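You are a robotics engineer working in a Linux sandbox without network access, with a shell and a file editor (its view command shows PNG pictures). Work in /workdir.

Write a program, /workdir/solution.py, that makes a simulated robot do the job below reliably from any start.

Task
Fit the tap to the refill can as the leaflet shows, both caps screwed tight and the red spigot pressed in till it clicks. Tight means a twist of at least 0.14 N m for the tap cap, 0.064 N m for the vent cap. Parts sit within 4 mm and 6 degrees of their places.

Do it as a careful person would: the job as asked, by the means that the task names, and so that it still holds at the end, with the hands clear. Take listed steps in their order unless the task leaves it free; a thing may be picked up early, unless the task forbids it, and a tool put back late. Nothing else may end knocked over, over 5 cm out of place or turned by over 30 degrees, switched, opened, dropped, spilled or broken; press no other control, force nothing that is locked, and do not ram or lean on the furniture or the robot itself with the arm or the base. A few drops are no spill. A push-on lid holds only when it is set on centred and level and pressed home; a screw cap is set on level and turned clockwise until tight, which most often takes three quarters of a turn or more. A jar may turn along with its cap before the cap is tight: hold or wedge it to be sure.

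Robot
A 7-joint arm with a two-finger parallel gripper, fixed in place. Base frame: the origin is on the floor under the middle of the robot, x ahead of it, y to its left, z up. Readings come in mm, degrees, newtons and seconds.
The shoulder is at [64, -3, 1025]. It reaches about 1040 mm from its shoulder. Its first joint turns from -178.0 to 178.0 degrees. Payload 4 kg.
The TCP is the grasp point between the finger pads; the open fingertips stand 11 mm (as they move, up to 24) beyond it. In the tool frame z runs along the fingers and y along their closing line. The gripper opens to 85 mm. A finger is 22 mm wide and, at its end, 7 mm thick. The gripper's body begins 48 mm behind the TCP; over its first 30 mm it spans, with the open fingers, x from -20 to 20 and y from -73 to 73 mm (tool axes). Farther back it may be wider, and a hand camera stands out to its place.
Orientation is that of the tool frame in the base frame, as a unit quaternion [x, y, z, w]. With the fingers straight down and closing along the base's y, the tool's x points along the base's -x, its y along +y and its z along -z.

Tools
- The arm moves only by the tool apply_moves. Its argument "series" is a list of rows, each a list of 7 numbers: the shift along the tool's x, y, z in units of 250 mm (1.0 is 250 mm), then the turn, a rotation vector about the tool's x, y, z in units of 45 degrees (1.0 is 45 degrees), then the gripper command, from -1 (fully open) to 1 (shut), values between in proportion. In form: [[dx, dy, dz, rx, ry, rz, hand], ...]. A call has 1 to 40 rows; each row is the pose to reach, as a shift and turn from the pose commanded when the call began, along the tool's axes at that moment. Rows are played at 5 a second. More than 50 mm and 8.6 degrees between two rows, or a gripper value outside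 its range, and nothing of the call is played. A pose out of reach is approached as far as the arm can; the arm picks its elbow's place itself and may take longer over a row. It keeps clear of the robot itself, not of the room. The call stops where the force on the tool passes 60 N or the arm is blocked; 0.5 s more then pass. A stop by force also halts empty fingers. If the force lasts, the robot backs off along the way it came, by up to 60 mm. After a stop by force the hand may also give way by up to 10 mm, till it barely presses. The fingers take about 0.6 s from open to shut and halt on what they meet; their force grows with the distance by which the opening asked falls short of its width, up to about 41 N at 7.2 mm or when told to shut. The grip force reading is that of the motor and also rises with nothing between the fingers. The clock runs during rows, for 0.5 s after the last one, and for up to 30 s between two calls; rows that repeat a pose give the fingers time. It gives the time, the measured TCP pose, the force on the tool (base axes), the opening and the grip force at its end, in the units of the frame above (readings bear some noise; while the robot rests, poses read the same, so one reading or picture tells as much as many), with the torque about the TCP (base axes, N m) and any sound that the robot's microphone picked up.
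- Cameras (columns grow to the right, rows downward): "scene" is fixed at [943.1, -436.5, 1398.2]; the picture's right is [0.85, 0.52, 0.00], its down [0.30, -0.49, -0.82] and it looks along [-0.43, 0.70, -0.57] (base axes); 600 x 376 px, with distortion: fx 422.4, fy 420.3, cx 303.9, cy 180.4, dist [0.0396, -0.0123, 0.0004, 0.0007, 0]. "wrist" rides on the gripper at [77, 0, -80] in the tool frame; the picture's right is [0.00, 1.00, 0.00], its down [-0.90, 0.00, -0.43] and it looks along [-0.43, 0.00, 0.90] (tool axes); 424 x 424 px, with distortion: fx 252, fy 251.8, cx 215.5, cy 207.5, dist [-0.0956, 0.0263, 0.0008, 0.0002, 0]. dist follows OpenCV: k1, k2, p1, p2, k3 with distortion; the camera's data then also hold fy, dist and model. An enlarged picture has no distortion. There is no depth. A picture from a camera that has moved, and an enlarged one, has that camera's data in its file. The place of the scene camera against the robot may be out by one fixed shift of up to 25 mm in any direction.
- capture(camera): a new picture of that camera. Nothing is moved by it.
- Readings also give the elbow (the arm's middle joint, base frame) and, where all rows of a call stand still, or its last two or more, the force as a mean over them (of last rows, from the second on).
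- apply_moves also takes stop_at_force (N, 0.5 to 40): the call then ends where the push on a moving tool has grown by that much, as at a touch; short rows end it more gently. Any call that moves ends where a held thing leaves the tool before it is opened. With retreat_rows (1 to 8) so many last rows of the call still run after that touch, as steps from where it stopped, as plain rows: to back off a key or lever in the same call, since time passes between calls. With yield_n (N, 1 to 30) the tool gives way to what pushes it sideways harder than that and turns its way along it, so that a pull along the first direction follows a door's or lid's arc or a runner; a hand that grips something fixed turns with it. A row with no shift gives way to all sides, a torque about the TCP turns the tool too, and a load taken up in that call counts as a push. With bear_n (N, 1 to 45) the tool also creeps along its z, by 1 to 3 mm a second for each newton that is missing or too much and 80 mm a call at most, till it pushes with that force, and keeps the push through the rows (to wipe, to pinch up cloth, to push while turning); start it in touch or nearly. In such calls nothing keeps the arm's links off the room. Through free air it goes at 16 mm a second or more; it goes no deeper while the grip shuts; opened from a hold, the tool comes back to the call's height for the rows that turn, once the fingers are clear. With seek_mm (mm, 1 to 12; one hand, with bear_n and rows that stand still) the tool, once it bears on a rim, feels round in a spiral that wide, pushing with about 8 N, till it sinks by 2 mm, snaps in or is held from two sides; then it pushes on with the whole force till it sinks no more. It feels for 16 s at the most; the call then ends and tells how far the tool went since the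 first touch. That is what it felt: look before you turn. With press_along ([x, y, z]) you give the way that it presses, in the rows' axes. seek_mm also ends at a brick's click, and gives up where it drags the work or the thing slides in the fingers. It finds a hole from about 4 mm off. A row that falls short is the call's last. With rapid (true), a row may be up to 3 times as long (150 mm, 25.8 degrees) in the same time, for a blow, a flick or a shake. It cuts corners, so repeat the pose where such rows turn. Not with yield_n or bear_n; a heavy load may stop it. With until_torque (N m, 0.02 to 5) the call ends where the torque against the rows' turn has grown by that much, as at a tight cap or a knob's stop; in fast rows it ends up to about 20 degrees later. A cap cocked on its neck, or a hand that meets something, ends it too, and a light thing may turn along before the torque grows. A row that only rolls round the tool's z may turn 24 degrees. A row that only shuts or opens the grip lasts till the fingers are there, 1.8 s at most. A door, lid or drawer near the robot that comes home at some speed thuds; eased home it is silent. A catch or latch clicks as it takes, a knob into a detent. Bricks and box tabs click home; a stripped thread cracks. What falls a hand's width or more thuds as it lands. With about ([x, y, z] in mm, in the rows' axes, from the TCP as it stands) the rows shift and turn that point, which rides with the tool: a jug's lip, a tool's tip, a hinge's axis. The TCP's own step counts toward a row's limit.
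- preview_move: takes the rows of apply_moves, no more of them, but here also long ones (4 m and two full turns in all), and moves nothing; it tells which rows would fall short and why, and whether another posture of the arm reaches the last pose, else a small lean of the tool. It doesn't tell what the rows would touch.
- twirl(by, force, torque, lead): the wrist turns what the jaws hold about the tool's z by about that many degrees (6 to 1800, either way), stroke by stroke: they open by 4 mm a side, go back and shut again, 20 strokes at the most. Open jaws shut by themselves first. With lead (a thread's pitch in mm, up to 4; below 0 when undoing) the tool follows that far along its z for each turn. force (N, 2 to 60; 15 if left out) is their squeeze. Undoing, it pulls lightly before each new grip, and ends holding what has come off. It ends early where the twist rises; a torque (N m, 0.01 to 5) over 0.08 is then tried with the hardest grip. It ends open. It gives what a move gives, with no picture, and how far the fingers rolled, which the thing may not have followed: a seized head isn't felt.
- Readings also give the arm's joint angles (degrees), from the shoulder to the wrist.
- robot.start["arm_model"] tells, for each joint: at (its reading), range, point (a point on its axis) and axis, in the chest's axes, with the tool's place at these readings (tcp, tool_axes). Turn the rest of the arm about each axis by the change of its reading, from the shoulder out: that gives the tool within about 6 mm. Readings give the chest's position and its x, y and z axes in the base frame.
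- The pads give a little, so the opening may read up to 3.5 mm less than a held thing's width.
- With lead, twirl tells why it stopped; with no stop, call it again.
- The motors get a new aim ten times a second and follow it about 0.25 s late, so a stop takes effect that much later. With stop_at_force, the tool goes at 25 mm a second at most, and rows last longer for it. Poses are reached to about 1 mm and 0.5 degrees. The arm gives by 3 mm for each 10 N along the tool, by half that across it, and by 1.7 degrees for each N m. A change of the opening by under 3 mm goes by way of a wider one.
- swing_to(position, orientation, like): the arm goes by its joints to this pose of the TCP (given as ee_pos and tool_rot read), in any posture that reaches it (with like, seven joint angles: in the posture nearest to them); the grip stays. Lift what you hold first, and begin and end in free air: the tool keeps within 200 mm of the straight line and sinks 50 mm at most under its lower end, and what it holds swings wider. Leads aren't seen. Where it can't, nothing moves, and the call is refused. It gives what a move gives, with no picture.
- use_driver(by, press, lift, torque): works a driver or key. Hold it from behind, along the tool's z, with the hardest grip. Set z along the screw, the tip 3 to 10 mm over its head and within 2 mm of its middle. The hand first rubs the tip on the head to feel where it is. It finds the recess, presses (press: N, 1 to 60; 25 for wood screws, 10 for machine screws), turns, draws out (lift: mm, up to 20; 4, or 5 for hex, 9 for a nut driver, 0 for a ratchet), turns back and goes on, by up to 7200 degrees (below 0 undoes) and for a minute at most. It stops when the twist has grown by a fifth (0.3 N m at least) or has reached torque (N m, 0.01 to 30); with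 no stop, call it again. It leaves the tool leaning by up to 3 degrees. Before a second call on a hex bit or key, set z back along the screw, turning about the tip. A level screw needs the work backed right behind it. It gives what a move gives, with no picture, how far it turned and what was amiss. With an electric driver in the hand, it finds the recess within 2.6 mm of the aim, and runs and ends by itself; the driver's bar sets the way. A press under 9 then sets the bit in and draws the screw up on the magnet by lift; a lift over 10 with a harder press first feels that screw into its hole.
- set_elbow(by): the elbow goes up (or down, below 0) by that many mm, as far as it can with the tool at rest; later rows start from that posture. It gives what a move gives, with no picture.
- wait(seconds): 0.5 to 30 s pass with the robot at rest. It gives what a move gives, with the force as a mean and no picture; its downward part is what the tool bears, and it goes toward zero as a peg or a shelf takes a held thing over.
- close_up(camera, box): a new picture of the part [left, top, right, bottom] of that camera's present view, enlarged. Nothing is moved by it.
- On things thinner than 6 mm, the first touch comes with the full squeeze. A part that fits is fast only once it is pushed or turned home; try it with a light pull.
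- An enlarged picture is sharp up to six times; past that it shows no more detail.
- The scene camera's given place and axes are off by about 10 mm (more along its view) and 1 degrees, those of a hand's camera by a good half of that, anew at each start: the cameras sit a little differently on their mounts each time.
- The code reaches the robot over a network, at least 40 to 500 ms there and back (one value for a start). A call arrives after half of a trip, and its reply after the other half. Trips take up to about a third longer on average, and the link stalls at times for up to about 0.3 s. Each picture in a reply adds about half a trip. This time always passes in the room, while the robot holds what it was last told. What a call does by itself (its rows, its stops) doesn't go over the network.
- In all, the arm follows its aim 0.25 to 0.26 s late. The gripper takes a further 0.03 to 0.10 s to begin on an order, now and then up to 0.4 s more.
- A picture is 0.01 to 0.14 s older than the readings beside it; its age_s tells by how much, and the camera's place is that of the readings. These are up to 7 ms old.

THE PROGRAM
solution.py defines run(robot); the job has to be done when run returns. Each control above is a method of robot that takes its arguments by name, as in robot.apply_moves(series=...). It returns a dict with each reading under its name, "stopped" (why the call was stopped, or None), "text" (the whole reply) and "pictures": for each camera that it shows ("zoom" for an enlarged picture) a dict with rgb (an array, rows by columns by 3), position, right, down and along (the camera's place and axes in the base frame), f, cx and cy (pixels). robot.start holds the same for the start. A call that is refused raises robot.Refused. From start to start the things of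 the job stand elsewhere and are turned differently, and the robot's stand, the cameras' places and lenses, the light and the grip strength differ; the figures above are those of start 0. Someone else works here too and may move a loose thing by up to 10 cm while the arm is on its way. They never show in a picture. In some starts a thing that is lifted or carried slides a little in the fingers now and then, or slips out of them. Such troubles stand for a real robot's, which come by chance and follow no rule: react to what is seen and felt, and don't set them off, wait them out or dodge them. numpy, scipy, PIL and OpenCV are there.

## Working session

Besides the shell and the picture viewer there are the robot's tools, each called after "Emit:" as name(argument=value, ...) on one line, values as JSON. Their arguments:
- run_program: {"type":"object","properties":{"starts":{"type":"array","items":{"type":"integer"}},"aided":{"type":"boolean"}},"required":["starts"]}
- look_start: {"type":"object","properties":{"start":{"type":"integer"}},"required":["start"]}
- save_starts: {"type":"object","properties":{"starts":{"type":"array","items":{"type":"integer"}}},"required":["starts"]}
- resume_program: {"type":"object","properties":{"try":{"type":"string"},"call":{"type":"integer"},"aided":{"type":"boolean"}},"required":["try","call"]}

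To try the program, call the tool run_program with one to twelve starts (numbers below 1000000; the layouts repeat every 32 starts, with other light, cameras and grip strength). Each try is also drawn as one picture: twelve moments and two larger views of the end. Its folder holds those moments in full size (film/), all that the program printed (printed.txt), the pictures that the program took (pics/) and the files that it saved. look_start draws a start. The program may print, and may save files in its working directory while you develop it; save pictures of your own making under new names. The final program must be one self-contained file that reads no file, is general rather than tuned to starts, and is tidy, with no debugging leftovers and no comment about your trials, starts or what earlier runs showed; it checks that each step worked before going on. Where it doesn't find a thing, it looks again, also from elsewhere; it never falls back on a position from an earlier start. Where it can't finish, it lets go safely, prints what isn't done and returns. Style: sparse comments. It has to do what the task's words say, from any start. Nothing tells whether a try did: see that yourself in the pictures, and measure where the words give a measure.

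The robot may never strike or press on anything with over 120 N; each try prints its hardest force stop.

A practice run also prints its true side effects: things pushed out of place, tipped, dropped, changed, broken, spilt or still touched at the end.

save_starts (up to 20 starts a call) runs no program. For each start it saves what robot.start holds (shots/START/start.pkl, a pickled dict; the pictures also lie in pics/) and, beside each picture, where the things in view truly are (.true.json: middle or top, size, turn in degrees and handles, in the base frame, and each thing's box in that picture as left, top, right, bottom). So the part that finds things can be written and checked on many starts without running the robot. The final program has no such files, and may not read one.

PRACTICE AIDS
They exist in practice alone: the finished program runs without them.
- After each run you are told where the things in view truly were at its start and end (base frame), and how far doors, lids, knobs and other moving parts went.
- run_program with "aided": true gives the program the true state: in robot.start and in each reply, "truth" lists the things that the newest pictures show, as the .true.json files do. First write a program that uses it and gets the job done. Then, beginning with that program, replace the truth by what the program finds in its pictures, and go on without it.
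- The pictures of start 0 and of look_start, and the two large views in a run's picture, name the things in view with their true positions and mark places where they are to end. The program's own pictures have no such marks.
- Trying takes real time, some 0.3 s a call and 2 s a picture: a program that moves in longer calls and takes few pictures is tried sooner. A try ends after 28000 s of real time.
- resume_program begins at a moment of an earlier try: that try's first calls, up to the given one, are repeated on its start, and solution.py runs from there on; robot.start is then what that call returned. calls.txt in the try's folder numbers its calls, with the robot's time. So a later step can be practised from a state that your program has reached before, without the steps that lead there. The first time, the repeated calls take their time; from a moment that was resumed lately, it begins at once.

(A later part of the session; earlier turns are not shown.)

```bash
cd /workdir; cat src/60_job.py
```

```text
# ---------------------------------------------------------------- finding and handling the parts

class Bench:
    """Keeps track of the things on the table, and carries parts."""
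    SWEEP = [(-55, 520, (0.1, 0), -80, 0), (-35, 470, (0.35, 0.35), -60, 50), (-15, 520, (0.1, 0), -10, 0),
             (5, 480, (0.2, -0.4), 40, 40), (30, 500, (0.05, 0), 90, 0), (0, 430, (0.55, 0), 130, 60),
             (-30, 540, (0, -0.1), 100, 20)]

    def __init__(self, robot):
        self.robot, self.room = robot, Room()
        self.arm = Arm(robot, self.room)
        self.eyes = Eyes(robot, self.arm, self.room)
        self.guesses, self.last_seen, self.fitted = {}, {}, {}
        self.spots, self.failed_picks = [], []
        self.home = self.taken_from = self.arm.pose

    @property
    def can(self):
        return self.room.things[CAN]

    def set_can(self, pose):
        self.room.things[CAN] = pose
        self.room.things.update({part: pose @ place for part, place in self.fitted.items()})

    def set_fitted(self, part, pose):
        self.fitted[part] = self.can.inv() @ pose
        self.room.things[part] = pose

    def sweep(self, bearing):
        return [self.eyes.overview(bearing + aside, *rest) for aside, *rest in self.SWEEP]

    def survey(self):
        """Calibrates the hand camera and maps the table."""
        rough = guess_can([View(self.robot.start["pictures"]["scene"])])
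        bearings = ([] if rough is None else [heading(rough - self.arm.shoulder)]) + [0, 60, -60, 115, -115]
        for bearing in bearings:
            views = self.sweep(bearing)
            mount, points = calibrate(views)
            if mount:
                self.eyes.mount = mount
                for view in views:
                    view.pose = view.given @ mount
                can = find_can(views)
                if can:
                    break
        else:
            raise Trouble("the can was not found")
        room = self.room
        self.set_can(can)
        room.table = can.p[2]
        leaflet = find_leaflet(points, can, views)
        if leaflet:
            room.things[LEAFLET] = leaflet
        plan = Plan(views, room)
        board = plan.board()
        if board:
            room.things[BOARD] = board
        for part in PARTS:
            self.expect(part, plan.candidates(part))
        blue = plan.clutter("blue")
        blue = blue[np.linalg.norm(blue - self.last_seen.get(CAP, can.p), axis=1) > 120]
        clutter = np.vstack([plan.clutter("green"), blue])
        clutter = clutter[room.gap(clutter[:, None], table=False) > 30]
        room.clutter = cKDTree(clutter) if len(clutter) else None
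        self.spots = plan.spots()
        room.edge = near_edge(self.spots, self.arm.shoulder)
        self.measure_can()

    def expect(self, part, points):
        self.guesses[part] = points
        if points:
            self.room.things[part] = Pose([*points[0][:2], max(self.room.table + 5, points[0][2] - 36)])
            self.last_seen[part] = points[0]

    def bare(self, views):
        """Blinds the pictures where fitted parts hide the can."""
        for view, part in itertools.product(views, self.fitted):
            view.blind |= grown(part.crown.mask(self.room.things[part], view), 2 * view.scale(self.can.p + CAN_TOP * Z))
        return views

    def measure_can(self):
        for attempt in range(4):
            if attempt:
                self.set_can(find_can(self.views_round(self.can((40, 0, 100)))) or self.can)
            views = self.bare(self.eyes.look(self.can((40, 0, 140)), 125, 3, distance=300, subject=CAN))
            can = self.eyes.attune(CAN, refine(CAN, self.can, views, UPRIGHT), views)
            can = fit(CAN, Pose(can.p, turn(Z, can.yaw)), views, FINE, UPRIGHT)
            mark(views, CAN, can)  # DEV
            note("can", can.p, round(can.yaw, 2), "sup", [round(support(CAN, can, [v]), 2) for v in views])  # DEV
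            if views and min(support(CAN, can, [view]) for view in views) > 0.55:
                self.set_can(can)
                self.room.table = can.p[2]
                return
        raise Trouble("the can was not found")

    def views_round(self, point):
        return self.eyes.look(point, None, 3, distance=400, elevations=(60, 70, 80), subject=CAN)

    def views_by_can(self):
        """Wide pictures of the table on each side of the can."""
        sides = self.can([(-105, 0, 0), (40, 120, 0), (215, 0, 0), (40, -120, 0)])
        return [view for side in sides for view in self.eyes.look(side, None, 1, distance=380, elevations=(60, 70, 80))]

    def study(self, part, point, before):
        """Close pictures of a place, and the part's pose in them or None; a part at their edge is looked at anew."""
        for _ in range(3):
            views = self.eyes.look(point, part.radius + 30, 3, subject=part, before=before)
            pose = views and recognise(part, point, views, self.room)
            if not pose or np.linalg.norm(pose(part.middle) - point) > 90:
                break
            middle = np.maximum(pose(part.middle), [-np.inf, -np.inf, self.room.table + part.height / 3])
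            if np.linalg.norm(middle - point) < 26 and self.room.admits(part, pose):
                return views, self.eyes.attune(part, pose, views)
            point, before = middle, views
        return views, None

    def locate(self, part):
        """The part's pose; it is looked for ever wider, and a poor likeness counts only after a whole sweep."""
        last = self.last_seen.get(part, self.can.p)
        bearing = heading(self.can.p - self.arm.shoulder)
        searches = [None, lambda: self.views_round(last), self.views_by_can,
                    *(functools.partial(self.sweep, bearing + aside) for aside in (0, -25, 35))]
        wide, tried, likeness, best = [], [], 0, None

        def visits(point):
            return [views for place, views in tried if np.linalg.norm(place - point) < 25]

        for stage, search in enumerate(searches):
            if search:
                wide = wide[-7:] + search()
                self.expect(part, Plan(wide, self.room).candidates(part) if wide else [])
            ranked = sorted(enumerate(self.guesses[part]), key=lambda pair: pair[0] + 2.5 * len(visits(pair[1])))
            for point in [point for _, point in ranked if len(visits(point)) < 2][:3]:
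                views, pose = self.study(part, point, sum(visits(point), []))
                tried.append((point, views))
                if pose and rating(part, pose, views) > likeness:
                    likeness, best = rating(part, pose, views), pose
                if likeness > 1.05:
                    break
            if likeness > 1.05 or best and stage >= 3:
                self.expect(part, [best(part.middle)])
                self.room.things[part] = best
                return best
        raise Trouble(f"the {part.name} was not found")

    def examine(self, part, pose):
        """The place of a part on the can, measured from three sides, or None where it isn't there."""
        model = part.crown
        views = self.eyes.look(pose(model.middle), model.radius + 16, 3, distance=210, elevations=(45, 55, 65), subject=part)

        def merit(p):
            return support(model, p, views) + share(model, p, views)

        best = max((fit(model, start, views, stages + FINE) for stages in ([], [(4, True), (3, True), (2, True)])
                    for start in spun(pose, (0, -15, 15) if part.period else (0,))), key=merit)
        if support(model, best, views) < 0.6:
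            best = max([best] + [refine(model, pose.shifted(Z * up), views) for up in (0, 6, 12)], key=merit)
        mark(views, model, best)  # DEV
        note("examine", part.name, self.can.local(best.p), "tilt", round(best.tilt, 1), "yaw", round(wrap(best.yaw - self.can.yaw), 1), round(support(model, best, views), 2), round(share(model, best, views), 2))  # DEV
        self.fitted.pop(part, None)
        if shows(model, best, views, 0.72):
            best = self.eyes.attune(model, best, views)
        else:
            best = self.study(part, pose(part.middle), views)[1]
        if not best:
            return None
        self.expect(part, [best(part.middle)])
        if 1.8 < np.linalg.norm((self.can.local(best.p) - part.seat.p)[:2]) < 40:
            self.measure_can()
        if best.tilt > 25 or np.linalg.norm((self.can.local(best.p) - part.seat.p)[:2]) > 9:
            return None
        self.set_fitted(part, best)
        return self.fitted[part]

    def clearance(self, tool, width, without, back, leeway=1.0):
        """The hand's distance from the room there and on its way in; -inf where it is out of reach."""
        poses = [tool.shifted(back * t) for t in (0, 0.3, 0.6, 1)]
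        if not (self.arm.reaches(poses[0]) and self.arm.reaches(poses[-1])):
            return -np.inf
        points = np.vstack([tool(hand_points(width))] + [pose(hand_points(width + SPARE * leeway)) for pose in poses])
        return (self.room.gap(points[:, None], without) - leeway * np.tile(margins(width), 5)).min()

    def pick_cost(self, part, pose, hold):
        """How awkward that hold is on the table; inf where the hand cannot be there."""
        tool = pose @ hold
        without = [part, STRAINER, *NECKS] if part in self.fitted else [part]
        gap = self.clearance(tool, hold.width, without, -tool.axis * 50, hold.leeway)
        if tool.axis[2] > -0.3 or gap < 4 * hold.leeway - 4.5:
            return np.inf
        failed = sum(np.linalg.norm(q.p - tool.p) < 25 and abs(q.R[:, 1] @ tool.R[:, 1]) > 0.85 for q in self.failed_picks)
        return (180 - tool.tilt) / 14 + max(0, 6 - gap) ** 2 / 8 + self.arm.strain(tool) + 5 * failed

    def seat_cost(self, part, hold, seat):
        """How awkward it is to hold the part at that place on the can; inf where the hand cannot be there."""
        tool = self.can @ seat @ hold
        gap = self.clearance(tool, hold.width, [part, STRAINER, RING, *NECKS], Z * 50)
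        if gap < 1.5:
            return np.inf
        return hold.lean / 14 + max(0, 15 - gap) / 5 + self.arm.strain(tool)

    def best_seat(self, part, hold, seats):
        """The least cost, and its seat, among seats that each have a cost of their own."""
        def cost(seat):
            total = seats[seat] + self.seat_cost(part, hold, seat)
            if total < np.inf and isinstance(part, Cap):
                total += 2 * (self.seat_cost(part, hold, spun(seat, [-60])[0]) == np.inf)
            return total

        return min(((cost(seat), seat) for seat in seats), key=lambda pair: pair[0])

    def choose_hold(self, part, pose, seats):
        """The best hold that leads to a seat, else the one that suits laying the part down anew; and which it is."""
        for leeway in (1.0, 0.5):
            holds = {Hold(h.p, h.R, h.width, leeway): extra for h, extra in part.holds.items() if (pose.R @ h.axis)[2] < -0.3}
            options = [(extra + self.pick_cost(part, pose, hold), hold) for hold, extra in holds.items()]
            options = sorted((pair for pair in options if pair[0] < np.inf), key=lambda pair: pair[0] + pair[1].lean / 14)
            if options:
                break
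        best = np.inf, None
        for cost, hold in options[:80]:
            if cost + hold.lean / 14 < best[0] and hold.lean <= 90:
                total = cost + self.best_seat(part, hold, seats)[0]
                best = (total, hold) if total < best[0] else best
        note("  holds", len(options), round(best[0], 1))  # DEV
        if best[1]:
            return best[1], True

        def outlook(pair):
            return pair[0] + min([angle(R[2], Z) / 9 for R in part.ways_to_lay(pair[1])], default=25)

        return min(options, key=outlook, default=(0, None))[1], False

    def pick(self, part, pose, hold):
        """Takes the part up; tells whether that worked."""
        arm, tool, opening = self.arm, pose @ hold, hold.width + SPARE * hold.leeway
        depth = (tool.local(pose(part.points))[:, 2]).min()
        back = tool.shifted(-tool.axis * (tip(hold.width) - depth + 14))
        rise = 45 if part in self.fitted or part is SPIGOT and pose.tilt < 30 else 18
        model = part.crown if self.fitted.pop(part, None) else part
        note("pick", part.name, "lean", round(hold.lean), "w", hold.width, "tool lean", round(180 - tool.tilt), "leeway", hold.leeway, "roll", round(arm.roll(tool)))  # DEV
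        arm.preset(opening)
        if not (arm.travel(back) and arm.settle(back)):
            return False
        view = self.eyes.snap(pose(model.middle), model.radius + 14)
        seen = fit(model, pose, [view], FINE, SLIDE[:2])
        mark([view], model, seen)  # DEV
        note("  hover", seen.p - pose.p, round(support(model, seen, [view]), 2), round(share(model, seen, [view]), 2))  # DEV
        if not shows(model, seen, [view]) or np.linalg.norm(seen.p - pose.p) > 2.5:
            return False
        if arm.line(tool, step=8, stop_at_force=5) or np.linalg.norm(arm.pose.p - tool.p) < 2.5:
            arm.grip(hold.width - part.squeeze)
            note("  gripped", arm.width, arm.reply["gripper_force"], arm.force)  # DEV
            if part is SPIGOT and 6 < arm.width < 11 and hold.lean <= 90 and abs(hold.R[2, 1]) < 0.5:
                # A slanting wing rolls up flat between the pads.
                pose, hold = pose @ Pose(R=turn(Z, wrap(heading(hold.R[:, 1]) - 90, 180))), Hold(hold.p, hold.R, 8)
            if arm.holds() and -11 < arm.width - hold.width < 6:
                arm.load, self.taken_from = (part, arm.pose.inv() @ pose), arm.pose
                del self.room.things[part]
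                if arm.line(arm.aim.shifted(Z * rise), step=9, stop_at_force=9) or not arm.holds():
                    return True
                self.room.things[part], arm.load = pose, None
            arm.grip(opening)
        self.failed_picks.append(tool)
        arm.line(back, step=15)
        return False

    def inspect(self):
        """Measures how the part sits in the fingers; tells whether it is still there."""
        arm = self.arm
        part, held = arm.load
        if not arm.holds():
            return False
        view = self.eyes.snap(arm.pose(held(part.middle)), part.radius + 14, at_load=True)
        before = view.tool @ held

        def merit(p):
            off_centre = max(0, abs(view.tool.local(p(part.middle))[1]) - 2.2)
            slid = np.linalg.norm(p(part.middle) - before(part.middle)) + angle(p.axis, before.axis) / 4
            return support(part, p, [view], inner=True) - 0.15 * off_centre - 0.03 * max(0, slid - 2)

        pose = fit(part, before, [view], FINE, anchor=0.5)
        pinch, centre, across = view.tool(Z * (tip(arm.width) - 6)), before, view.tool.R[:, 1]
        down = unit(across * across[2] - Z + 1e-3 * view.tool.axis)
        for _ in range(3):
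            if merit(pose) > 0.8:
                break
            starts = [centre.turned(turn(across, swing), pinch).shifted(down * slide)
                      for swing in (0, -12, 12, -25, 25) for slide in (0, -5, 5, 10)]
            starts += spun(centre, (-40, -20, 20, 40) if part.period else ())
            tries = [pose] + [refine(part, start, [view]) for start in starts]
            centre = pose = max(tries, key=lambda p: merit(p) + 0.5 * overlap(part, p, [view]))
            if pose is tries[0]:
                break
        now = view.tool.inv() @ pose
        mark([view], part, pose)  # DEV
        note("  in hand", now(part.middle) - held(part.middle), Rot.from_matrix(now.R @ held.R.T).as_rotvec(degrees=True), round(support(part, pose, [view]), 2), round(support(part, pose, [view], True), 2), round(share(part, pose, [view]), 2), arm.width)  # DEV
        if shows(part, pose, [view]):
            arm.load = part, now
        return True

    def sight(self, model):
        """The can's pose by one picture, from where the hand is, of the can or of its tap cap; or None."""
        pose = self.room.things[model]
        if model is CAN:
            views = self.bare([self.eyes.snap()])
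            seen = refine(CAN, pose, views, ON_TABLE)
        else:
            views = [self.eyes.snap(pose(model.middle), model.radius + 15)]
            seen = fit(model, pose, views, [(3, False)] + FINE, SLIDE[:2])
        mark(views, model, seen)  # DEV
        note("  target", seen.p - pose.p, round(seen.yaw - pose.yaw, 2), round(support(model, seen, views), 2), round(share(model, seen, views), 2))  # DEV
        if not shows(model, seen, views):
            return None
        return seen if model is CAN else self.can.shifted(seen.p - pose.p)

    def carry(self, goal):
        """Takes the held part to the tool's goal; in case it falls, low and away from the table's edge and other parts."""
        arm = self.arm
        others = [self.last_seen[part][:2] for part in PARTS if part in self.room.things and part not in self.fitted]

        def risk(poses):
            path = np.array([pose(arm.load[1].p) for pose in poses])
            brink = np.exp(np.minimum(self.room.beyond(path), 150) / 70)
            lengths = np.linalg.norm(np.diff(path, axis=0), axis=1)
            over = sum(ramp(np.linalg.norm(path[:, :2] - other, axis=1), 65, 35) for other in others)
            return lengths @ ((path[:, 2] - self.room.table + 30) * (0.3 + brink) + 120 * over)[1:]

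        start, end = arm.carried.p, goal(arm.load[1].p)
        aside = np.cross(Z, unit(end - start))
        vias = [*end + circle(160, 0, n=12), *((start + end) / 2 + aside * by for by in (-90, -50, 50, 90))]
        vias = [end, *(via for via in vias if self.room.beyond(via) < 25
                       and np.linalg.norm((via - start)[:2]) < np.linalg.norm((end - start)[:2]) + 120)]
        ways = [poses for poses in (arm.low_route(goal, via) for via in vias) if poses]
        note("carry", len(vias), [(len(w), round(risk(w) / 1000)) for w in ways])  # DEV
        arm.follow(min(ways, key=risk) if ways else arm.lowest_route(goal))

    def hover(self, part, seats):
        """Brings the held part over its seat, lined up by sight; gives that seat, or None."""
        arm, seat, measured = self.arm, None, False
        for tries in range(10):
            if seat is None or self.seat_cost(part, arm.hold, seat) == np.inf:
                cost, seat = self.best_seat(part, arm.hold, seats)
                if cost == np.inf:
                    return None
            goal = (self.can @ seat @ arm.hold).shifted(Z * part.lift)
            if np.linalg.norm(goal.p[:2] - arm.aim.p[:2]) > 25 or turn_between(goal, arm.aim) > 18:
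                self.carry(goal)
            if not (arm.holds() and arm.settle(goal) and self.inspect()):
                return None
            seen = self.sight(CAP if part is SPIGOT else CAN)
            moved = np.linalg.norm(seen(seat.p) - self.can(seat.p)) if seen else np.inf
            if moved > 4 and not measured or 6 < moved < np.inf:
                self.measure_can()
                measured, seat = True, None
                continue
            if part is SPIGOT and moved < 1.5:
                self.set_can(seen)
            error = (self.can @ seat).inv() @ arm.carried
            if np.linalg.norm(error.p[:2]) < 1.6 and error.tilt < 2.5 and (abs(error.yaw) < 2 or not part.period or tries > 3):
                return seat
        return None

    def lower(self, pose, force=4, beyond=3):
        """Lets the held part down to that pose; tells whether it touched."""
        arm = self.arm
        goal = Pose(pose.p - arm.aim.R @ arm.load[1].p, arm.aim.R)
        arm.line(Pose([*goal.p[:2], arm.aim.p[2] - 2], goal.R))
        near = goal.shifted(Z * min(3, arm.aim.p[2] - goal.p[2]))
        free = arm.play(between(arm.aim, near, 2.5) + between(near, goal.shifted(-beyond * Z), 0.6), stop_at_force=force)
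        note("  lowered", (pose.inv() @ arm.carried).p, round((pose.inv() @ arm.carried).tilt, 1), arm.force, free)  # DEV
        return not free

    def press(self, force, **options):
        arm = self.arm
        arm.play([arm.aim] * 6, bear_n=force, press_along=(-Z @ arm.aim.R).tolist(), **options)
        note("  press", force, options, self.can.local(arm.carried.p), arm.force, arm.heard, arm.reply["text"][:400] if options else "")  # DEV

    def deliver(self, part, seats):
        """Sets the held part on one of its seats, feeling for the way in where it meets a rim; gives that seat, or None."""
        def short():
            return self.can.local(arm.carried.p)[2] - seat.p[2] > part.slack

        arm = self.arm
        for _ in range(3):
            seat = self.hover(part, seats)
            if not seat:
                break
            self.lower(self.can @ seat, beyond=3 if part is RING else 5)
            if arm.holds() and short() and part is not RING:
                self.press(4, seek_mm=4)
            if not (arm.holds() and short()):
                return seat
            arm.rise(12)
        return None

    def release(self, rise=30):
        arm = self.arm
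        part, pose = arm.load[0], arm.carried
        self.expect(part, [pose(part.middle)])
        self.room.things[part] = pose
        arm.grip(min(arm.width + SPARE + 1, 85))
        arm.load = None
        arm.rise(rise)

    def free_spots(self, part, near):
        """Level places, apart from each other, with room for the part; the near, roomy and easily reached first."""
        rated, spots, rim = [], [], circle(part.radius + 3, 0, n=12)
        for spot in self.spots:
            spot = np.r_[spot[:2], self.room.table]
            if BOARD in self.room.things and (BOARD.solids[0].gap(self.room.things[BOARD].local(spot + rim + 5 * Z)) < 0).all():
                spot[2] += BOARD_TOP
            gap, reach = self.room.gap(spot + rim + 14 * Z, table=False), np.linalg.norm((spot - self.arm.shoulder)[:2])
            if gap > 10:
                rated.append((max(abs(reach - 560), 40) + np.linalg.norm((spot - near)[:2]) / 2 + max(0, 45 - gap) * 2
                              + max(0, self.room.beyond(spot) + 80), spot))
        for _, spot in sorted(rated, key=lambda pair: pair[0]):
            if len(spots) < 24 and all(np.linalg.norm(spot - other) > 35 for other in spots):
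                spots.append(spot)
        return spots

    def next_holds(self, part, R, seats):
        """The holds that are wanted on a part that is laid down so turned, where its heading matters."""
        if abs(R[2, 2]) < 0.35:
            hold = min(part.holds, key=lambda h: (R @ h.axis)[2] + abs(h.lean - 54) / 20 + 3 * abs(h.R[:, 1] @ R[2]))
            return [hold, flipped(hold)]
        if part is CAP and R[2, 2] > 0.9 and 0 < len(seats) < 6:
            return [min((h for h in part.holds if h.lean < 40), key=lambda h: self.best_seat(part, h, seats)[0])]
        return []

    def rests(self, seats):
        """Poses in which the held part can be laid on the table, the most upright first."""
        part, hold = self.arm.load[0], self.arm.hold
        spots = self.free_spots(part, self.arm.carried.p)
        ways = [(self.taken_from @ self.arm.load[1]).R, *part.ways_to_lay(hold)]
        for R in sorted(ways, key=lambda R: 0 if R[2, 2] > 0.9999 else 1 if abs(R[2, 2]) < 0.35 else 2):
            wanted, options = self.next_holds(part, R, seats), []
            for spot, yaw in itertools.product(spots, range(0, 360, 30)):
                pose = part.resting(turn(Z, yaw) @ R, spot)
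                cost = self.pick_cost(part, pose, hold)
                if cost < np.inf and wanted:
                    cost += min(20, *(self.pick_cost(part, pose, h) for h in wanted))
                options.append((cost + len(options) / 60, pose))
            yield from (pose for cost, pose in sorted(options, key=lambda pair: pair[0])[:24:12] if cost < np.inf)

    def put_down(self, seats=()):
        """Lays the held part on the table, else where it came from."""
        arm = self.arm
        part = arm.load[0]
        for pose in itertools.chain(self.rests(seats), [self.taken_from @ arm.load[1]]):
            note("put down", pose.p, round(pose.tilt), "tool lean", round(180 - (pose @ arm.hold).tilt))  # DEV
            self.carry((pose @ arm.hold).shifted(Z * 25))
            if not self.inspect():
                return self.lost()
            if arm.settle((pose @ arm.hold).shifted(Z * 25)):
                if self.lower(pose, force=3, beyond=5):
                    break
                arm.rise(28)
        self.release(part.height + 15)

    def slides(self):
        """Curves along which the can follows its handle, stays on the table and meets nothing; the shortest first."""
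        room, can = self.room, self.can
        foot = box((-30, 110), (-43, 43), [0])
        body = box(np.linspace(-42, 122, 21), np.linspace(-55, 55, 15), (10, 25, 134))
        body = np.vstack([body[CAN.solids[0].gap(body) < 0], HANDLE.points[::6]])
        table = ConvexHull(np.vstack([self.spots, can(foot)])[:, :2]).equations
        least = min(room.gap(can(body), [CAN, *self.fitted], table=False) - 5, 8)
        for by, swing in sorted(itertools.product(both_ways((0, 40, 80, 120, 160)), both_ways((0, 15, 30, 45, 65))),
                                key=lambda way: abs(way[0]) + 2 * abs(way[1]))[1:]:
            step = Pose((by / 12, 0, 0)).turned(turn(Z, swing / 12), 20 * X)
            path = list(itertools.accumulate([step] * 12, Pose.__matmul__, initial=can))
            if ((path[-1](foot)[:, :2] @ table[:, :2].T + table[:, 2]).max() < 30
                    and room.gap(np.array([q(body) for q in path]), [CAN, *self.fitted], table=False).min() > least):
                yield path

    def plan_slide(self, part, pose):
        """The tool's poses that slide the can till the part can be taken and the necks are in reach; or None."""
        def at(can, measure):
            self.set_can(can)
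            return measure()

        def handle_gaps():
            return [self.clearance(self.can @ hold, 17, [HANDLE], Z * 50) for hold in HANDLE_HOLDS]

        def part_holds():
            return [hold for hold in holds if self.pick_cost(part, pose, hold) < np.inf]

        def necks_free():
            return all(any(self.seat_cost(later, hold, later.seat) < 6 for hold in later.holds if hold.lean < 25)
                       for later in (CAP, SPIGOT, VENT) if later not in self.fitted)

        can, holds, plan = self.can, [hold for hold in part.holds if (pose.R @ hold.axis)[2] < -0.3], None
        holds = at(can.shifted(-500 * Z), part_holds)[::2]
        self.set_can(can)
        for path in list(self.slides()):
            gaps = np.min([at(q, handle_gaps) for q in path[::6]], axis=0)
            if gaps.max() > 1 and len(part_holds()) > len(holds) // 20 and necks_free():
                plan = [q @ HANDLE_HOLDS[(gaps > 1).argmax()] for q in path]
                break
        self.set_can(can)
        return plan

    def make_room(self, part, pose):
        """Slides the can by its handle away from a part that lies too near it."""
        arm = self.arm
        self.measure_can()
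        plan = self.plan_slide(part, pose)
        note("make room", plan and (plan[-1].p - plan[0].p, round(turn_between(plan[0], plan[-1])), round(180 - plan[0].tilt)))  # DEV
        arm.preset(17 + SPARE)
        if plan and arm.settle(plan[0].shifted(Z * 50)) and self.sight(CAN):
            if arm.line(plan[0], step=8, stop_at_force=5):
                arm.grip(0)
                if arm.holds():
                    arm.play([q for a, b in itertools.pairwise(plan) for q in between(a, b, 4)], stop_at_force=20)
                    self.set_can(arm.pose @ plan[0].inv() @ self.can)
                    note("  slid", arm.pose.p - plan[-1].p, arm.force, arm.width, self.can.p, round(self.can.yaw, 1))  # DEV
                arm.grip(17 + SPARE)
            arm.rise(50)
            self.measure_can()

    def lost(self):
        """Notes that the part has left the fingers."""
        arm = self.arm
        part = arm.load[0]
        self.guesses[part], self.last_seen[part] = [], np.r_[arm.carried.p[:2], self.room.table + 40]
        arm.load = None
        arm.preset(60)

    def fetch(self, part, seats, fussy=False):
        """Finds the part and sets it on one of its seats, which it gives; if fussy, on one of the best."""
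        arm, misses, relaid = self.arm, 0, 0
        for _ in range(10):
            pose = self.room.things[part] if part in self.fitted else self.locate(part)
            if not part.period:
                pose = Pose(pose.p, turn(Z, heading(pose.axis)) @ turn(Y, pose.tilt))
            offered = {seat: cost for seat, cost in seats.items() if cost < 4 or relaid or not fussy}
            hold, direct = self.choose_hold(part, pose, offered)
            if hold is None:
                misses += 1
                if misses > 3:
                    raise Trouble(f"the {part.name} lies where the hand cannot take it")
                if part not in self.fitted:
                    self.make_room(part, pose)
            elif self.pick(part, pose, hold):
                seat = self.inspect() and direct and self.deliver(part, offered)
                if seat:
                    return seat
                relaid += arm.holds() and pose.tilt < 45
                self.put_down(offered) if arm.holds() else self.lost()
        raise Trouble(f"the {part.name} could not be brought to the can")
```

```bash
cd /workdir; cat src/30_arm.py; cat e23.py; cat src/90_run.py; cat src/05_dev.py
```

```text
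# ---------------------------------------------------------------- the arm

class Room:
    """What the hand has to keep clear of."""

    def __init__(self):
        self.table = self.clutter = None
        self.things = {}
        self.edge = np.zeros(3)

    def beyond(self, points):
        """How far points lie toward the table's front edge, past the line where it is safe."""
        return points[..., :2] @ self.edge[:2] + self.edge[2]

    def before_wall(self, points):
        """How far points lie in front of the leaflet's back, where the table ends."""
        if LEAFLET not in self.things:
            return np.full(points.shape[:-1], np.inf)
        leaflet = self.things[LEAFLET]
        return LEAFLET_DEPTH + (points - leaflet.p) @ unit(leaflet.axis * [1, 1, 0])

    def admits(self, part, pose):
        """Whether the part can be there: not in the leaflet, nor in the table, though it may overhang the edge."""
        points, middle = pose(part.points), pose(part.middle)
        if LEAFLET in self.things and LEAFLET.solids[0].gap(self.things[LEAFLET].local(middle)) < 5:
            return False
        return points[self.beyond(points) <= max(25, self.beyond(middle)), 2].min() > self.table - 3.5

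    def gap(self, points, without=(), table=True):
        """The least distance of each set of points (the last two axes) from the room."""
        flat = points.reshape(-1, 3)
        gap = np.minimum(self.before_wall(flat), 100.0)
        if table and self.table is not None:
            gap = np.minimum(gap, flat[:, 2] - self.table)
        for model, pose in self.things.items():
            if model not in without:
                near = np.flatnonzero(np.linalg.norm(flat - pose.p, axis=1) < model.span + 45)
                local = pose.local(flat[near])
                for solid in model.solids:
                    if len(near) and solid not in without:
                        gap[near] = np.minimum(gap[near], solid.gap(local))
        if self.clutter is not None:
            gap = np.minimum(gap, self.clutter.query(flat, distance_upper_bound=45)[0] - 4)
        return gap.reshape(points.shape[:-1]).min(-1)


class Arm:
    """Moves the tool through absolute poses, with the elbow kept up."""

    def __init__(self, robot, room):
        self.robot, self.room = robot, room
        start, model = robot.start, robot.start["arm_model"]
        points = np.array(model["point"])
        self.shoulder = np.array(start["chest position"]) + [points[0, 0], points[0, 1], points[1, 2]]
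        self.upper, self.fore, self.hand = (np.linalg.norm(a - b) for a, b in (
            (points[3], points[1]), (points[5], points[3]), (model["tcp"], points[5])))
        self.stretch = self.upper + self.fore - 13
        self.command = -1.0
        self.load = None
        self.heard = ""
        self.read(start)
        self.aim = self.pose

    def read(self, reply):
        self.reply = reply
        self.pose = Pose(reply["ee_pos"], Rot.from_quat(reply["tool_rot"]).as_matrix())
        self.width = reply["gripper_width"]
        self.joints = np.array(reply["joint angles"])
        self.force = np.array(reply.get("mean force", reply["ft_force"]))
        self.torque = np.array(reply["ft_torque"])
        self.stopped = reply.get("stopped")
        self.heard += str(reply.get("heard", ""))
        trace(self)  # DEV

    def forearm(self, w):
        """The forearm's axes, z along it and x below it, with the elbow up and the wrist that far from the shoulder."""
        d = np.linalg.norm(w)
        pitch = np.arcsin(w[2] / d) - np.arccos(np.clip((self.fore ** 2 + d ** 2 - self.upper ** 2) / (2 * self.fore * d), -1, 1))
        side = unit(np.array([-w[1], w[0], 0]))
        along = np.array([side[1] * np.cos(pitch), -side[0] * np.cos(pitch), np.sin(pitch)])
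        return np.array([np.cross(side, along), side, along]).T

    def hinge(self, p, z):
        """The sixth joint's axis."""
        return unit(np.cross(self.forearm(p - self.hand * z - self.shoulder)[:, 2], z) + 1e-9)

    def roll(self, pose):
        """The last joint's angle at that pose."""
        hinge, y = self.hinge(pose.p, pose.axis), -pose.R[:, 1]
        return np.degrees(np.arctan2(np.cross(y, hinge) @ pose.axis, hinge @ y))

    def rolled(self, p, z, roll):
        y = -turn(-z, roll) @ self.hinge(p, z)
        return Pose(p, np.array([np.cross(y, z), y, z]).T)

    def reaches(self, pose, roll_limit=160, least_bend=15, slack=0):
        w = pose.p - self.hand * pose.axis - self.shoulder
        if not 330 < np.linalg.norm(w) < self.stretch + slack:
            return False
        z = pose.axis @ self.forearm(w)
        return least_bend < angle(z, Z) < 112 and abs(heading(z)) < 115 and abs(self.roll(pose)) < roll_limit

    def strain(self, pose):
        """A cost for poses near the arm's limits or far from its present roll."""
        w, roll = pose.p - self.hand * pose.axis - self.shoulder, self.roll(pose)
        return (max(0, np.linalg.norm(w) + 18 - self.stretch) / 6 + max(0, 40 - angle(pose.axis, self.forearm(w)[:, 2])) / 10
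                + max(0, abs(roll) - 135) / 15 + abs(roll - self.joints[6]) / 200)

    @property
    def hold(self):
        """The tool's pose on the held part."""
        pose = self.load[1].inv()
        return Hold(pose.p, pose.R, self.width)

    @property
    def carried(self):
        """The held part's pose."""
        return self.pose @ self.load[1]

    def points(self):
        points = hand_points(round(max(self.width, 42.5 * (1 - self.command))))
        if self.load:
            part, held = self.load
            points = np.vstack([points, held(part.points[::8])])
        return points

    def play(self, poses, **options):
        """Plays poses as rows; tells whether they ran to their end."""
        for first in range(0, len(poses), 40):
            chunk = poses[first:first + 40]
            steps = [self.aim.inv() @ pose for pose in chunk]
            rows = [[*(s.p / 250), *(Rot.from_matrix(s.R).as_rotvec(degrees=True) / 45), self.command] for s in steps]
            self.read(self.robot.apply_moves(series=np.array(rows).tolist(), **options))
            miss = np.linalg.norm(self.pose.p - chunk[-1].p)
            if self.stopped or "bear_n" in options or miss > 14:
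                self.aim = self.pose
                return not self.stopped and "bear_n" in options
            self.aim = self.pose if miss > 2.5 > np.linalg.norm(self.force) else chunk[-1]
        return True

    def line(self, goal, step=30.0, swing=7.0, **options):
        return self.play(between(self.aim, goal, step, swing), **options)

    def settle(self, goal):
        """Goes to the goal and takes out what the arm falls short of it; tells whether it got there."""
        if not (self.near(goal, 25) or self.travel(goal)):
            return False
        for _ in range(4):
            self.line(goal, step=15, swing=4)
            miss, twist = self.pose.p - goal.p, Rot.from_matrix(self.pose.R @ goal.R.T).as_rotvec(degrees=True)
            askew = np.linalg.norm(twist) > 0.9
            if self.stopped or np.linalg.norm(miss) < 0.7 and not askew:
                break
            self.aim = Pose(goal.p + 0.6 * miss, Rot.from_rotvec(0.7 * twist * askew, degrees=True).as_matrix() @ goal.R)
        return self.near(goal, 4)

    def near(self, goal, within):
        return np.linalg.norm(self.pose.p - goal.p) < within and turn_between(self.pose, goal) < within

    def rise(self, by):
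        goal = self.aim.shifted(Z * by)
        self.line(goal, step=15)
        if not self.stopped and not self.near(goal, 3):
            self.line(goal, step=15)

    def preset(self, width):
        """Sets the opening that the fingers take during the next move."""
        self.command = float(np.clip(1 - width / 42.5, -1, 1))

    def grip(self, width):
        self.preset(width)
        self.play([self.aim] * 3)

    def holds(self):
        return self.reply["gripper_force"] > 3 and self.width > 2.5

    def rest(self, seconds=0.5):
        self.read(self.robot.wait(seconds=seconds))

    def across(self, first, last, step=40, swing=8):
        """Poses that swing the wrist round the shoulder, and bend and roll it evenly."""
        def state(pose, roll):
            w = pose.p - self.hand * pose.axis - self.shoulder
            z = pose.axis @ self.forearm(w)
            return np.r_[np.hypot(w[0], w[1]), heading(w), w[2], heading(z), angle(z, Z), roll + wrap(self.roll(pose) - roll)]

        def pose_of(s):
            w = turn(Z, s[1]) @ [s[0], 0, s[2]]
            z = self.forearm(w) @ turn(Z, s[3]) @ turn(Y, s[4]) @ Z
            return self.rolled(self.shoulder + w + self.hand * z, z, s[5])

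        a, b, n = state(first, self.joints[6]), state(last, 0), 1
        while n < 200:
            poses = [pose_of(a + (b - a) * k / n) for k in range(1, n + 1)]
            stride = max(max(np.linalg.norm(q.p - p.p) / step, turn_between(p, q) / swing)
                         for p, q in itertools.pairwise([first] + poses))
            if stride < 1:
                break
            n = int(n * stride) + 1
        return poses

    def route(self, goal, level):
        """Poses up to that height of the TCP, across and down to the goal."""
        def raised(pose):
            w = pose.p - self.hand * pose.axis - self.shoulder
            z = min(w[2] + max(level - pose.p[2], 0), max(w[2], 500))
            inward = min(1, np.sqrt((self.stretch + 3) ** 2 - z ** 2) / np.hypot(w[0], w[1]))
            up = np.r_[w[:2] * inward, z]
            along = self.forearm(up)[:, 2]
            unbend = turn(np.cross(pose.axis, along), max(0, angle(pose.axis, along) - 112))
            return pose.shifted(up - w).turned(unbend, self.shoulder + up)

        first, last = raised(self.aim), raised(goal)
        return between(self.aim, first, 38) + self.across(first, last) + between(last, goal, 38)

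    def wanted(self, poses, goal, most):
        """The gap to keep at each pose on the way to the goal: near either end no more than there is."""
        points = self.points()
        return np.minimum(most, np.min([self.room.gap(end(points)) - 2 + np.linalg.norm([q.p - end.p for q in poses], axis=1) / 4
                                        for end in (self.aim, goal)], axis=0))

    def low_route(self, goal, via):
        """Poses that take the held part past a point to the goal, each as low as is clear; or None."""
        def over(pose, point):
            return pose.shifted((point - pose(held.p)) * [1, 1, 0])

        held, points = self.load[1], self.points()
        start, turned = self.aim(held.p), over(goal, via)
        swing = [self.aim] + self.across(self.aim, turned.shifted(Z * (start - turned(held.p))[2]), 20, 6)
        poses = [over(pose, point) for pose, point in zip(swing, np.linspace(start, via, len(swing)))]
        poses = [Pose([*q.p[:2], self.aim.p[2]], q.R) for q in poses] + between(turned, goal, 20)
        levels = np.arange(self.room.table + 20, self.room.table + 380, 12)
        heights = []
        for pose, want in zip(poses, self.wanted(poses, goal, 18)):
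            blocked = self.room.gap(pose(points) + (levels - pose.p[2])[:, None, None] * Z) < want
            heights.append(levels[blocked].max(initial=levels[0]) + 12)
        heights = maximum_filter1d(heights, 3)
        heights[len(swing):] = np.maximum.accumulate(heights[len(swing):])
        poses = [self.aim] + [Pose([*q.p[:2], z], q.R) for q, z in zip(poses, heights)] + [goal]
        poses = [pose for a, b in itertools.pairwise(poses) for pose in between(a, b, 24)]
        return poses if heights.max() < levels[-1] and all(self.reaches(q, 175, 10, 10) for q in poses[::2]) else None

    def follow(self, poses):
        self.play(poses + poses[-1:] * 2)
        if not self.stopped and abs(self.joints[2]) > 42:
            self.read(self.robot.set_elbow(by=250))
            self.aim = self.pose

    def lowest_route(self, goal):
        points, best = self.points(), None
        for level in min(self.aim.p[2], goal.p[2]) + np.arange(0, 400, 45):
            poses = self.route(goal, level)
            lack = np.maximum(self.wanted(poses, goal, 28) - self.room.gap(np.array([q(points) for q in poses])), 0)
            if best is None or lack @ lack < 0.9 * best[0]:
                best = lack @ lack, poses
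            if best[0] < 4:
                break
        note("travel", len(best[1]), round(self.room.gap(np.array([q(points) for q in best[1]]), table=False).min(), 1), goal.p, round(self.roll(goal)))  # DEV
        return best[1]

    def untangle(self):
        """Brings a shoulder or wrist that has flipped over back, high up, where both are nearly straight."""
        bearing, roll = heading(self.pose.p - self.shoulder), np.copysign(90, self.roll(self.pose))
        w = turn(Z, bearing) @ [340, 0, 330]
        z = self.forearm(w) @ turn(Y, 18) @ Z
        pose = self.rolled(self.shoulder + w + self.hand * z, z, roll)
        self.follow(self.lowest_route(pose))
        note("!! untangle", self.joints, self.pose.p)  # DEV
        if self.pose.p[2] > pose.p[2] - 50:
            with contextlib.suppress(self.robot.Refused):
                self.read(self.robot.swing_to(position=pose.p.tolist(), orientation=Rot.from_matrix(pose.R).as_quat().tolist(),
                                              like=[bearing, 6, 0, 100, 0, 18, roll]))
                self.aim = self.pose
        note("!! untangled", self.joints, self.pose.p)  # DEV

    def travel(self, goal):
        """Goes to the goal at the lowest level that is clear; tells whether it got there."""
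        for attempt in range(3):
            if attempt == 2 or self.joints[5] < 0 or abs(wrap(self.joints[0] - heading(self.pose.p - self.shoulder))) > 90:
                self.untangle()
            self.follow(self.lowest_route(goal))
            if self.stopped or self.near(goal, 10):
                break
        return self.near(goal, 10)

def fine(job,way,n,limit):
    out=[];arm=job.arm
    for k in range(n):
        if job.free_turn(CAP,way)<5: break
        job.roll_cap(2,2,job.firm_press(),way)
        out.append('%d:%.2f'%(round((job.can.inv()@arm.carried).yaw),job.twist()))
        if job.twist()>limit: break
    v=job.eyes.snap(arm.carried(CAP.middle),CAP.radius+14,at_load=True)
    seen=fit(CAP,arm.carried,[v],[(4,False),(3,False)]+FINE)
    note('FINE',way,' '.join(out),'| slip',round(wrap(seen.yaw-arm.carried.yaw),1),'can',round(job.can_turned(),1),'w',arm.width)

def run(robot):
    robot = Counted(robot)
    job = Job(robot);arm=job.arm
    try:
        job.survey();job.fit_strainer();job.fit_ring()
        cap=CAP
        seats = seats_at(cap.seat @ Pose(Z * cap.thread, turn(Z, cap.turn)), cap.period)
        job.measure_can();job.fetch(cap,seats,fussy=True)
        for k in range(3):
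            arm.grip(0)
            y0=(job.can.inv()@arm.carried).yaw;note('SET',round(y0,1));turned=0
            while turned<688:
                if job.free_turn(cap)<10: assert job.regrip(cap)
                turned+=job.roll_cap(min(job.free_turn(cap),692-turned),4,8,until_torque=0.21)
                if arm.stopped: note('EARLY',turned);break
            assert job.regrip(cap)
            job.roll_cap(6,2,8)
            fine(job,ON,50,0.5);fine(job,OFF,22,9);fine(job,ON,34,0.5)
            job.let_go(cap);job.measure_can();place=job.examine(cap,job.room.things[cap])
            note('CYCLE end',round(place.yaw,1),'z',round(place.p[2],2))
            if k<2: assert job.unscrew(cap) and job.inspect() and job.deliver(cap,seats)
    except Exception:
        import traceback; traceback.print_exc(file=_OUT)
    job.withdraw()


def run(robot):
    robot = Counted(robot)  # DEV
    job = Job(robot)
    steps = [("finding the can and the parts", job.survey), ("the strainer in the neck", job.fit_strainer),
             ("the sealing ring on the strainer", job.fit_ring), ("the tap cap screwed tight", lambda: job.screw(CAP)),
             ("the spigot pressed in", job.fit_spigot), ("the vent cap screwed tight", lambda: job.screw(VENT))]
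    try:
        while steps:
            steps[0][1]()
            steps.pop(0)
        print("The tap is fitted.")
    except Exception as trouble:
        import traceback; traceback.print_exc(file=_OUT)  # DEV
        print(f"Stopped: {trouble}. Not done: {'; '.join(name for name, _ in steps)}.")
    finally:  # DEV
        dump()  # DEV
    try:
        job.withdraw()
    except Exception as trouble:
        print(f"The hand could not be taken clear: {trouble}")
import pickle as _pickle, sys as _sys, time as _time, numpy as _np
_np.set_printoptions(precision=2,suppress=True,linewidth=220)
_LOG=[]; _OUT=open('notes.txt','w'); _T=[0.0]; _TR=open('trace.txt','w')
def note(*a):
    print(f'[{_T[0]:.0f}]',*a,file=_OUT,flush=True)
def trace(arm):
    r=arm.reply; _T[0]=r['time']
    extra={k:v for k,v in r.items() if not k.startswith('stopped') and k not in('time','ee_pos','tool_rot','ft_force','ft_torque','gripper_width','gripper_force','joint angles','stopped','text','pictures','elbow','chest position','chest axes','truth','arm_model',"joints allow a turn about the tool's z of",'mean force','stops so far')}
    who=[];f=_sys._getframe(2)
    while f and len(who)<3: who.append(f.f_code.co_name);f=f.f_back
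    print(r['time'],'<'.join(who),'p',r['ee_pos'],'yaw %.1f lean %.1f'%(heading(-arm.pose.R[:,0]),180-arm.pose.tilt),'F',r.get('mean force',r['ft_force']),'T',r['ft_torque'],'w',r['gripper_width'],r['gripper_force'],'q',[round(q) for q in r['joint angles']],(r['stopped'] or '')[:70],extra or '',file=_TR,flush=True)
    if who[0]=='travel': extra=''
    if r['stopped'] and 'as much as was asked' not in r['stopped'] or extra: note('!!',who[1:],(r['stopped'] or '')[:90],str(extra or '')[:200])
def keep(name,view):
    _LOG.append([name,view,[],_T[0]])
    if len(_LOG)>13:
        import copy; v=copy.copy(_LOG[-14][1]); v.smooth=None; v.shades={}; _LOG[-14][1]=v
def mark(views,model,pose):
    for l in _LOG[-12:]:
        if any(l[1] is v for v in views): l[2].append((model,pose))
def dump():
    out=[]
    for name,v,marks,t in _LOG:
        dots=[v.project(p(m.edges(p,v,5,True)[0])) for m,p in marks]
        out.append(dict(name=name,t=t,rgb=v.rgb,f=v.f,centre=v.centre,pose=(v.pose.p,v.pose.R),given=(v.given.p,v.given.R),blind=_np.packbits(v.blind),dots=dots,marks=[(getattr(m,'name','can' if m is CAN else 'flange'),p.p,p.R) for m,p in marks]))
    _pickle.dump(out,open('views.pkl','wb'))
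class Counted:
    def __init__(s,robot): s._r=robot; s.n=0; s.start=robot.start; s.Refused=robot.Refused
    def __getattr__(s,k):
        def f(**a):
            s.n+=1; return getattr(s._r,k)(**a)
        return f
def save(job,name):
    class P(_pickle.Pickler):
        def persistent_id(s,o):
            if o is job.robot: return 'robot'
            for k in ('CAN','STRAINER','RING','CAP','SPIGOT','VENT','BOARD','LEAFLET','FLANGE','HEAD'):
                if o is globals()[k]: return k
            if isinstance(o,type) and o.__name__ in ('Job','Bench','Arm','Eyes','Room','Pose','Model','Solid','View','Plan','Part','Hold','Cap'): return o.__name__
    with open(name+'.pkl','wb') as f: P(f).dump(job)
    note('SAVED',name,'call',job.robot.n)
def load(robot,path):
    class U(_pickle.Unpickler):
        def persistent_load(s,k): return robot if k=='robot' else globals()[k]
    return U(open(path,'rb')).load()
```

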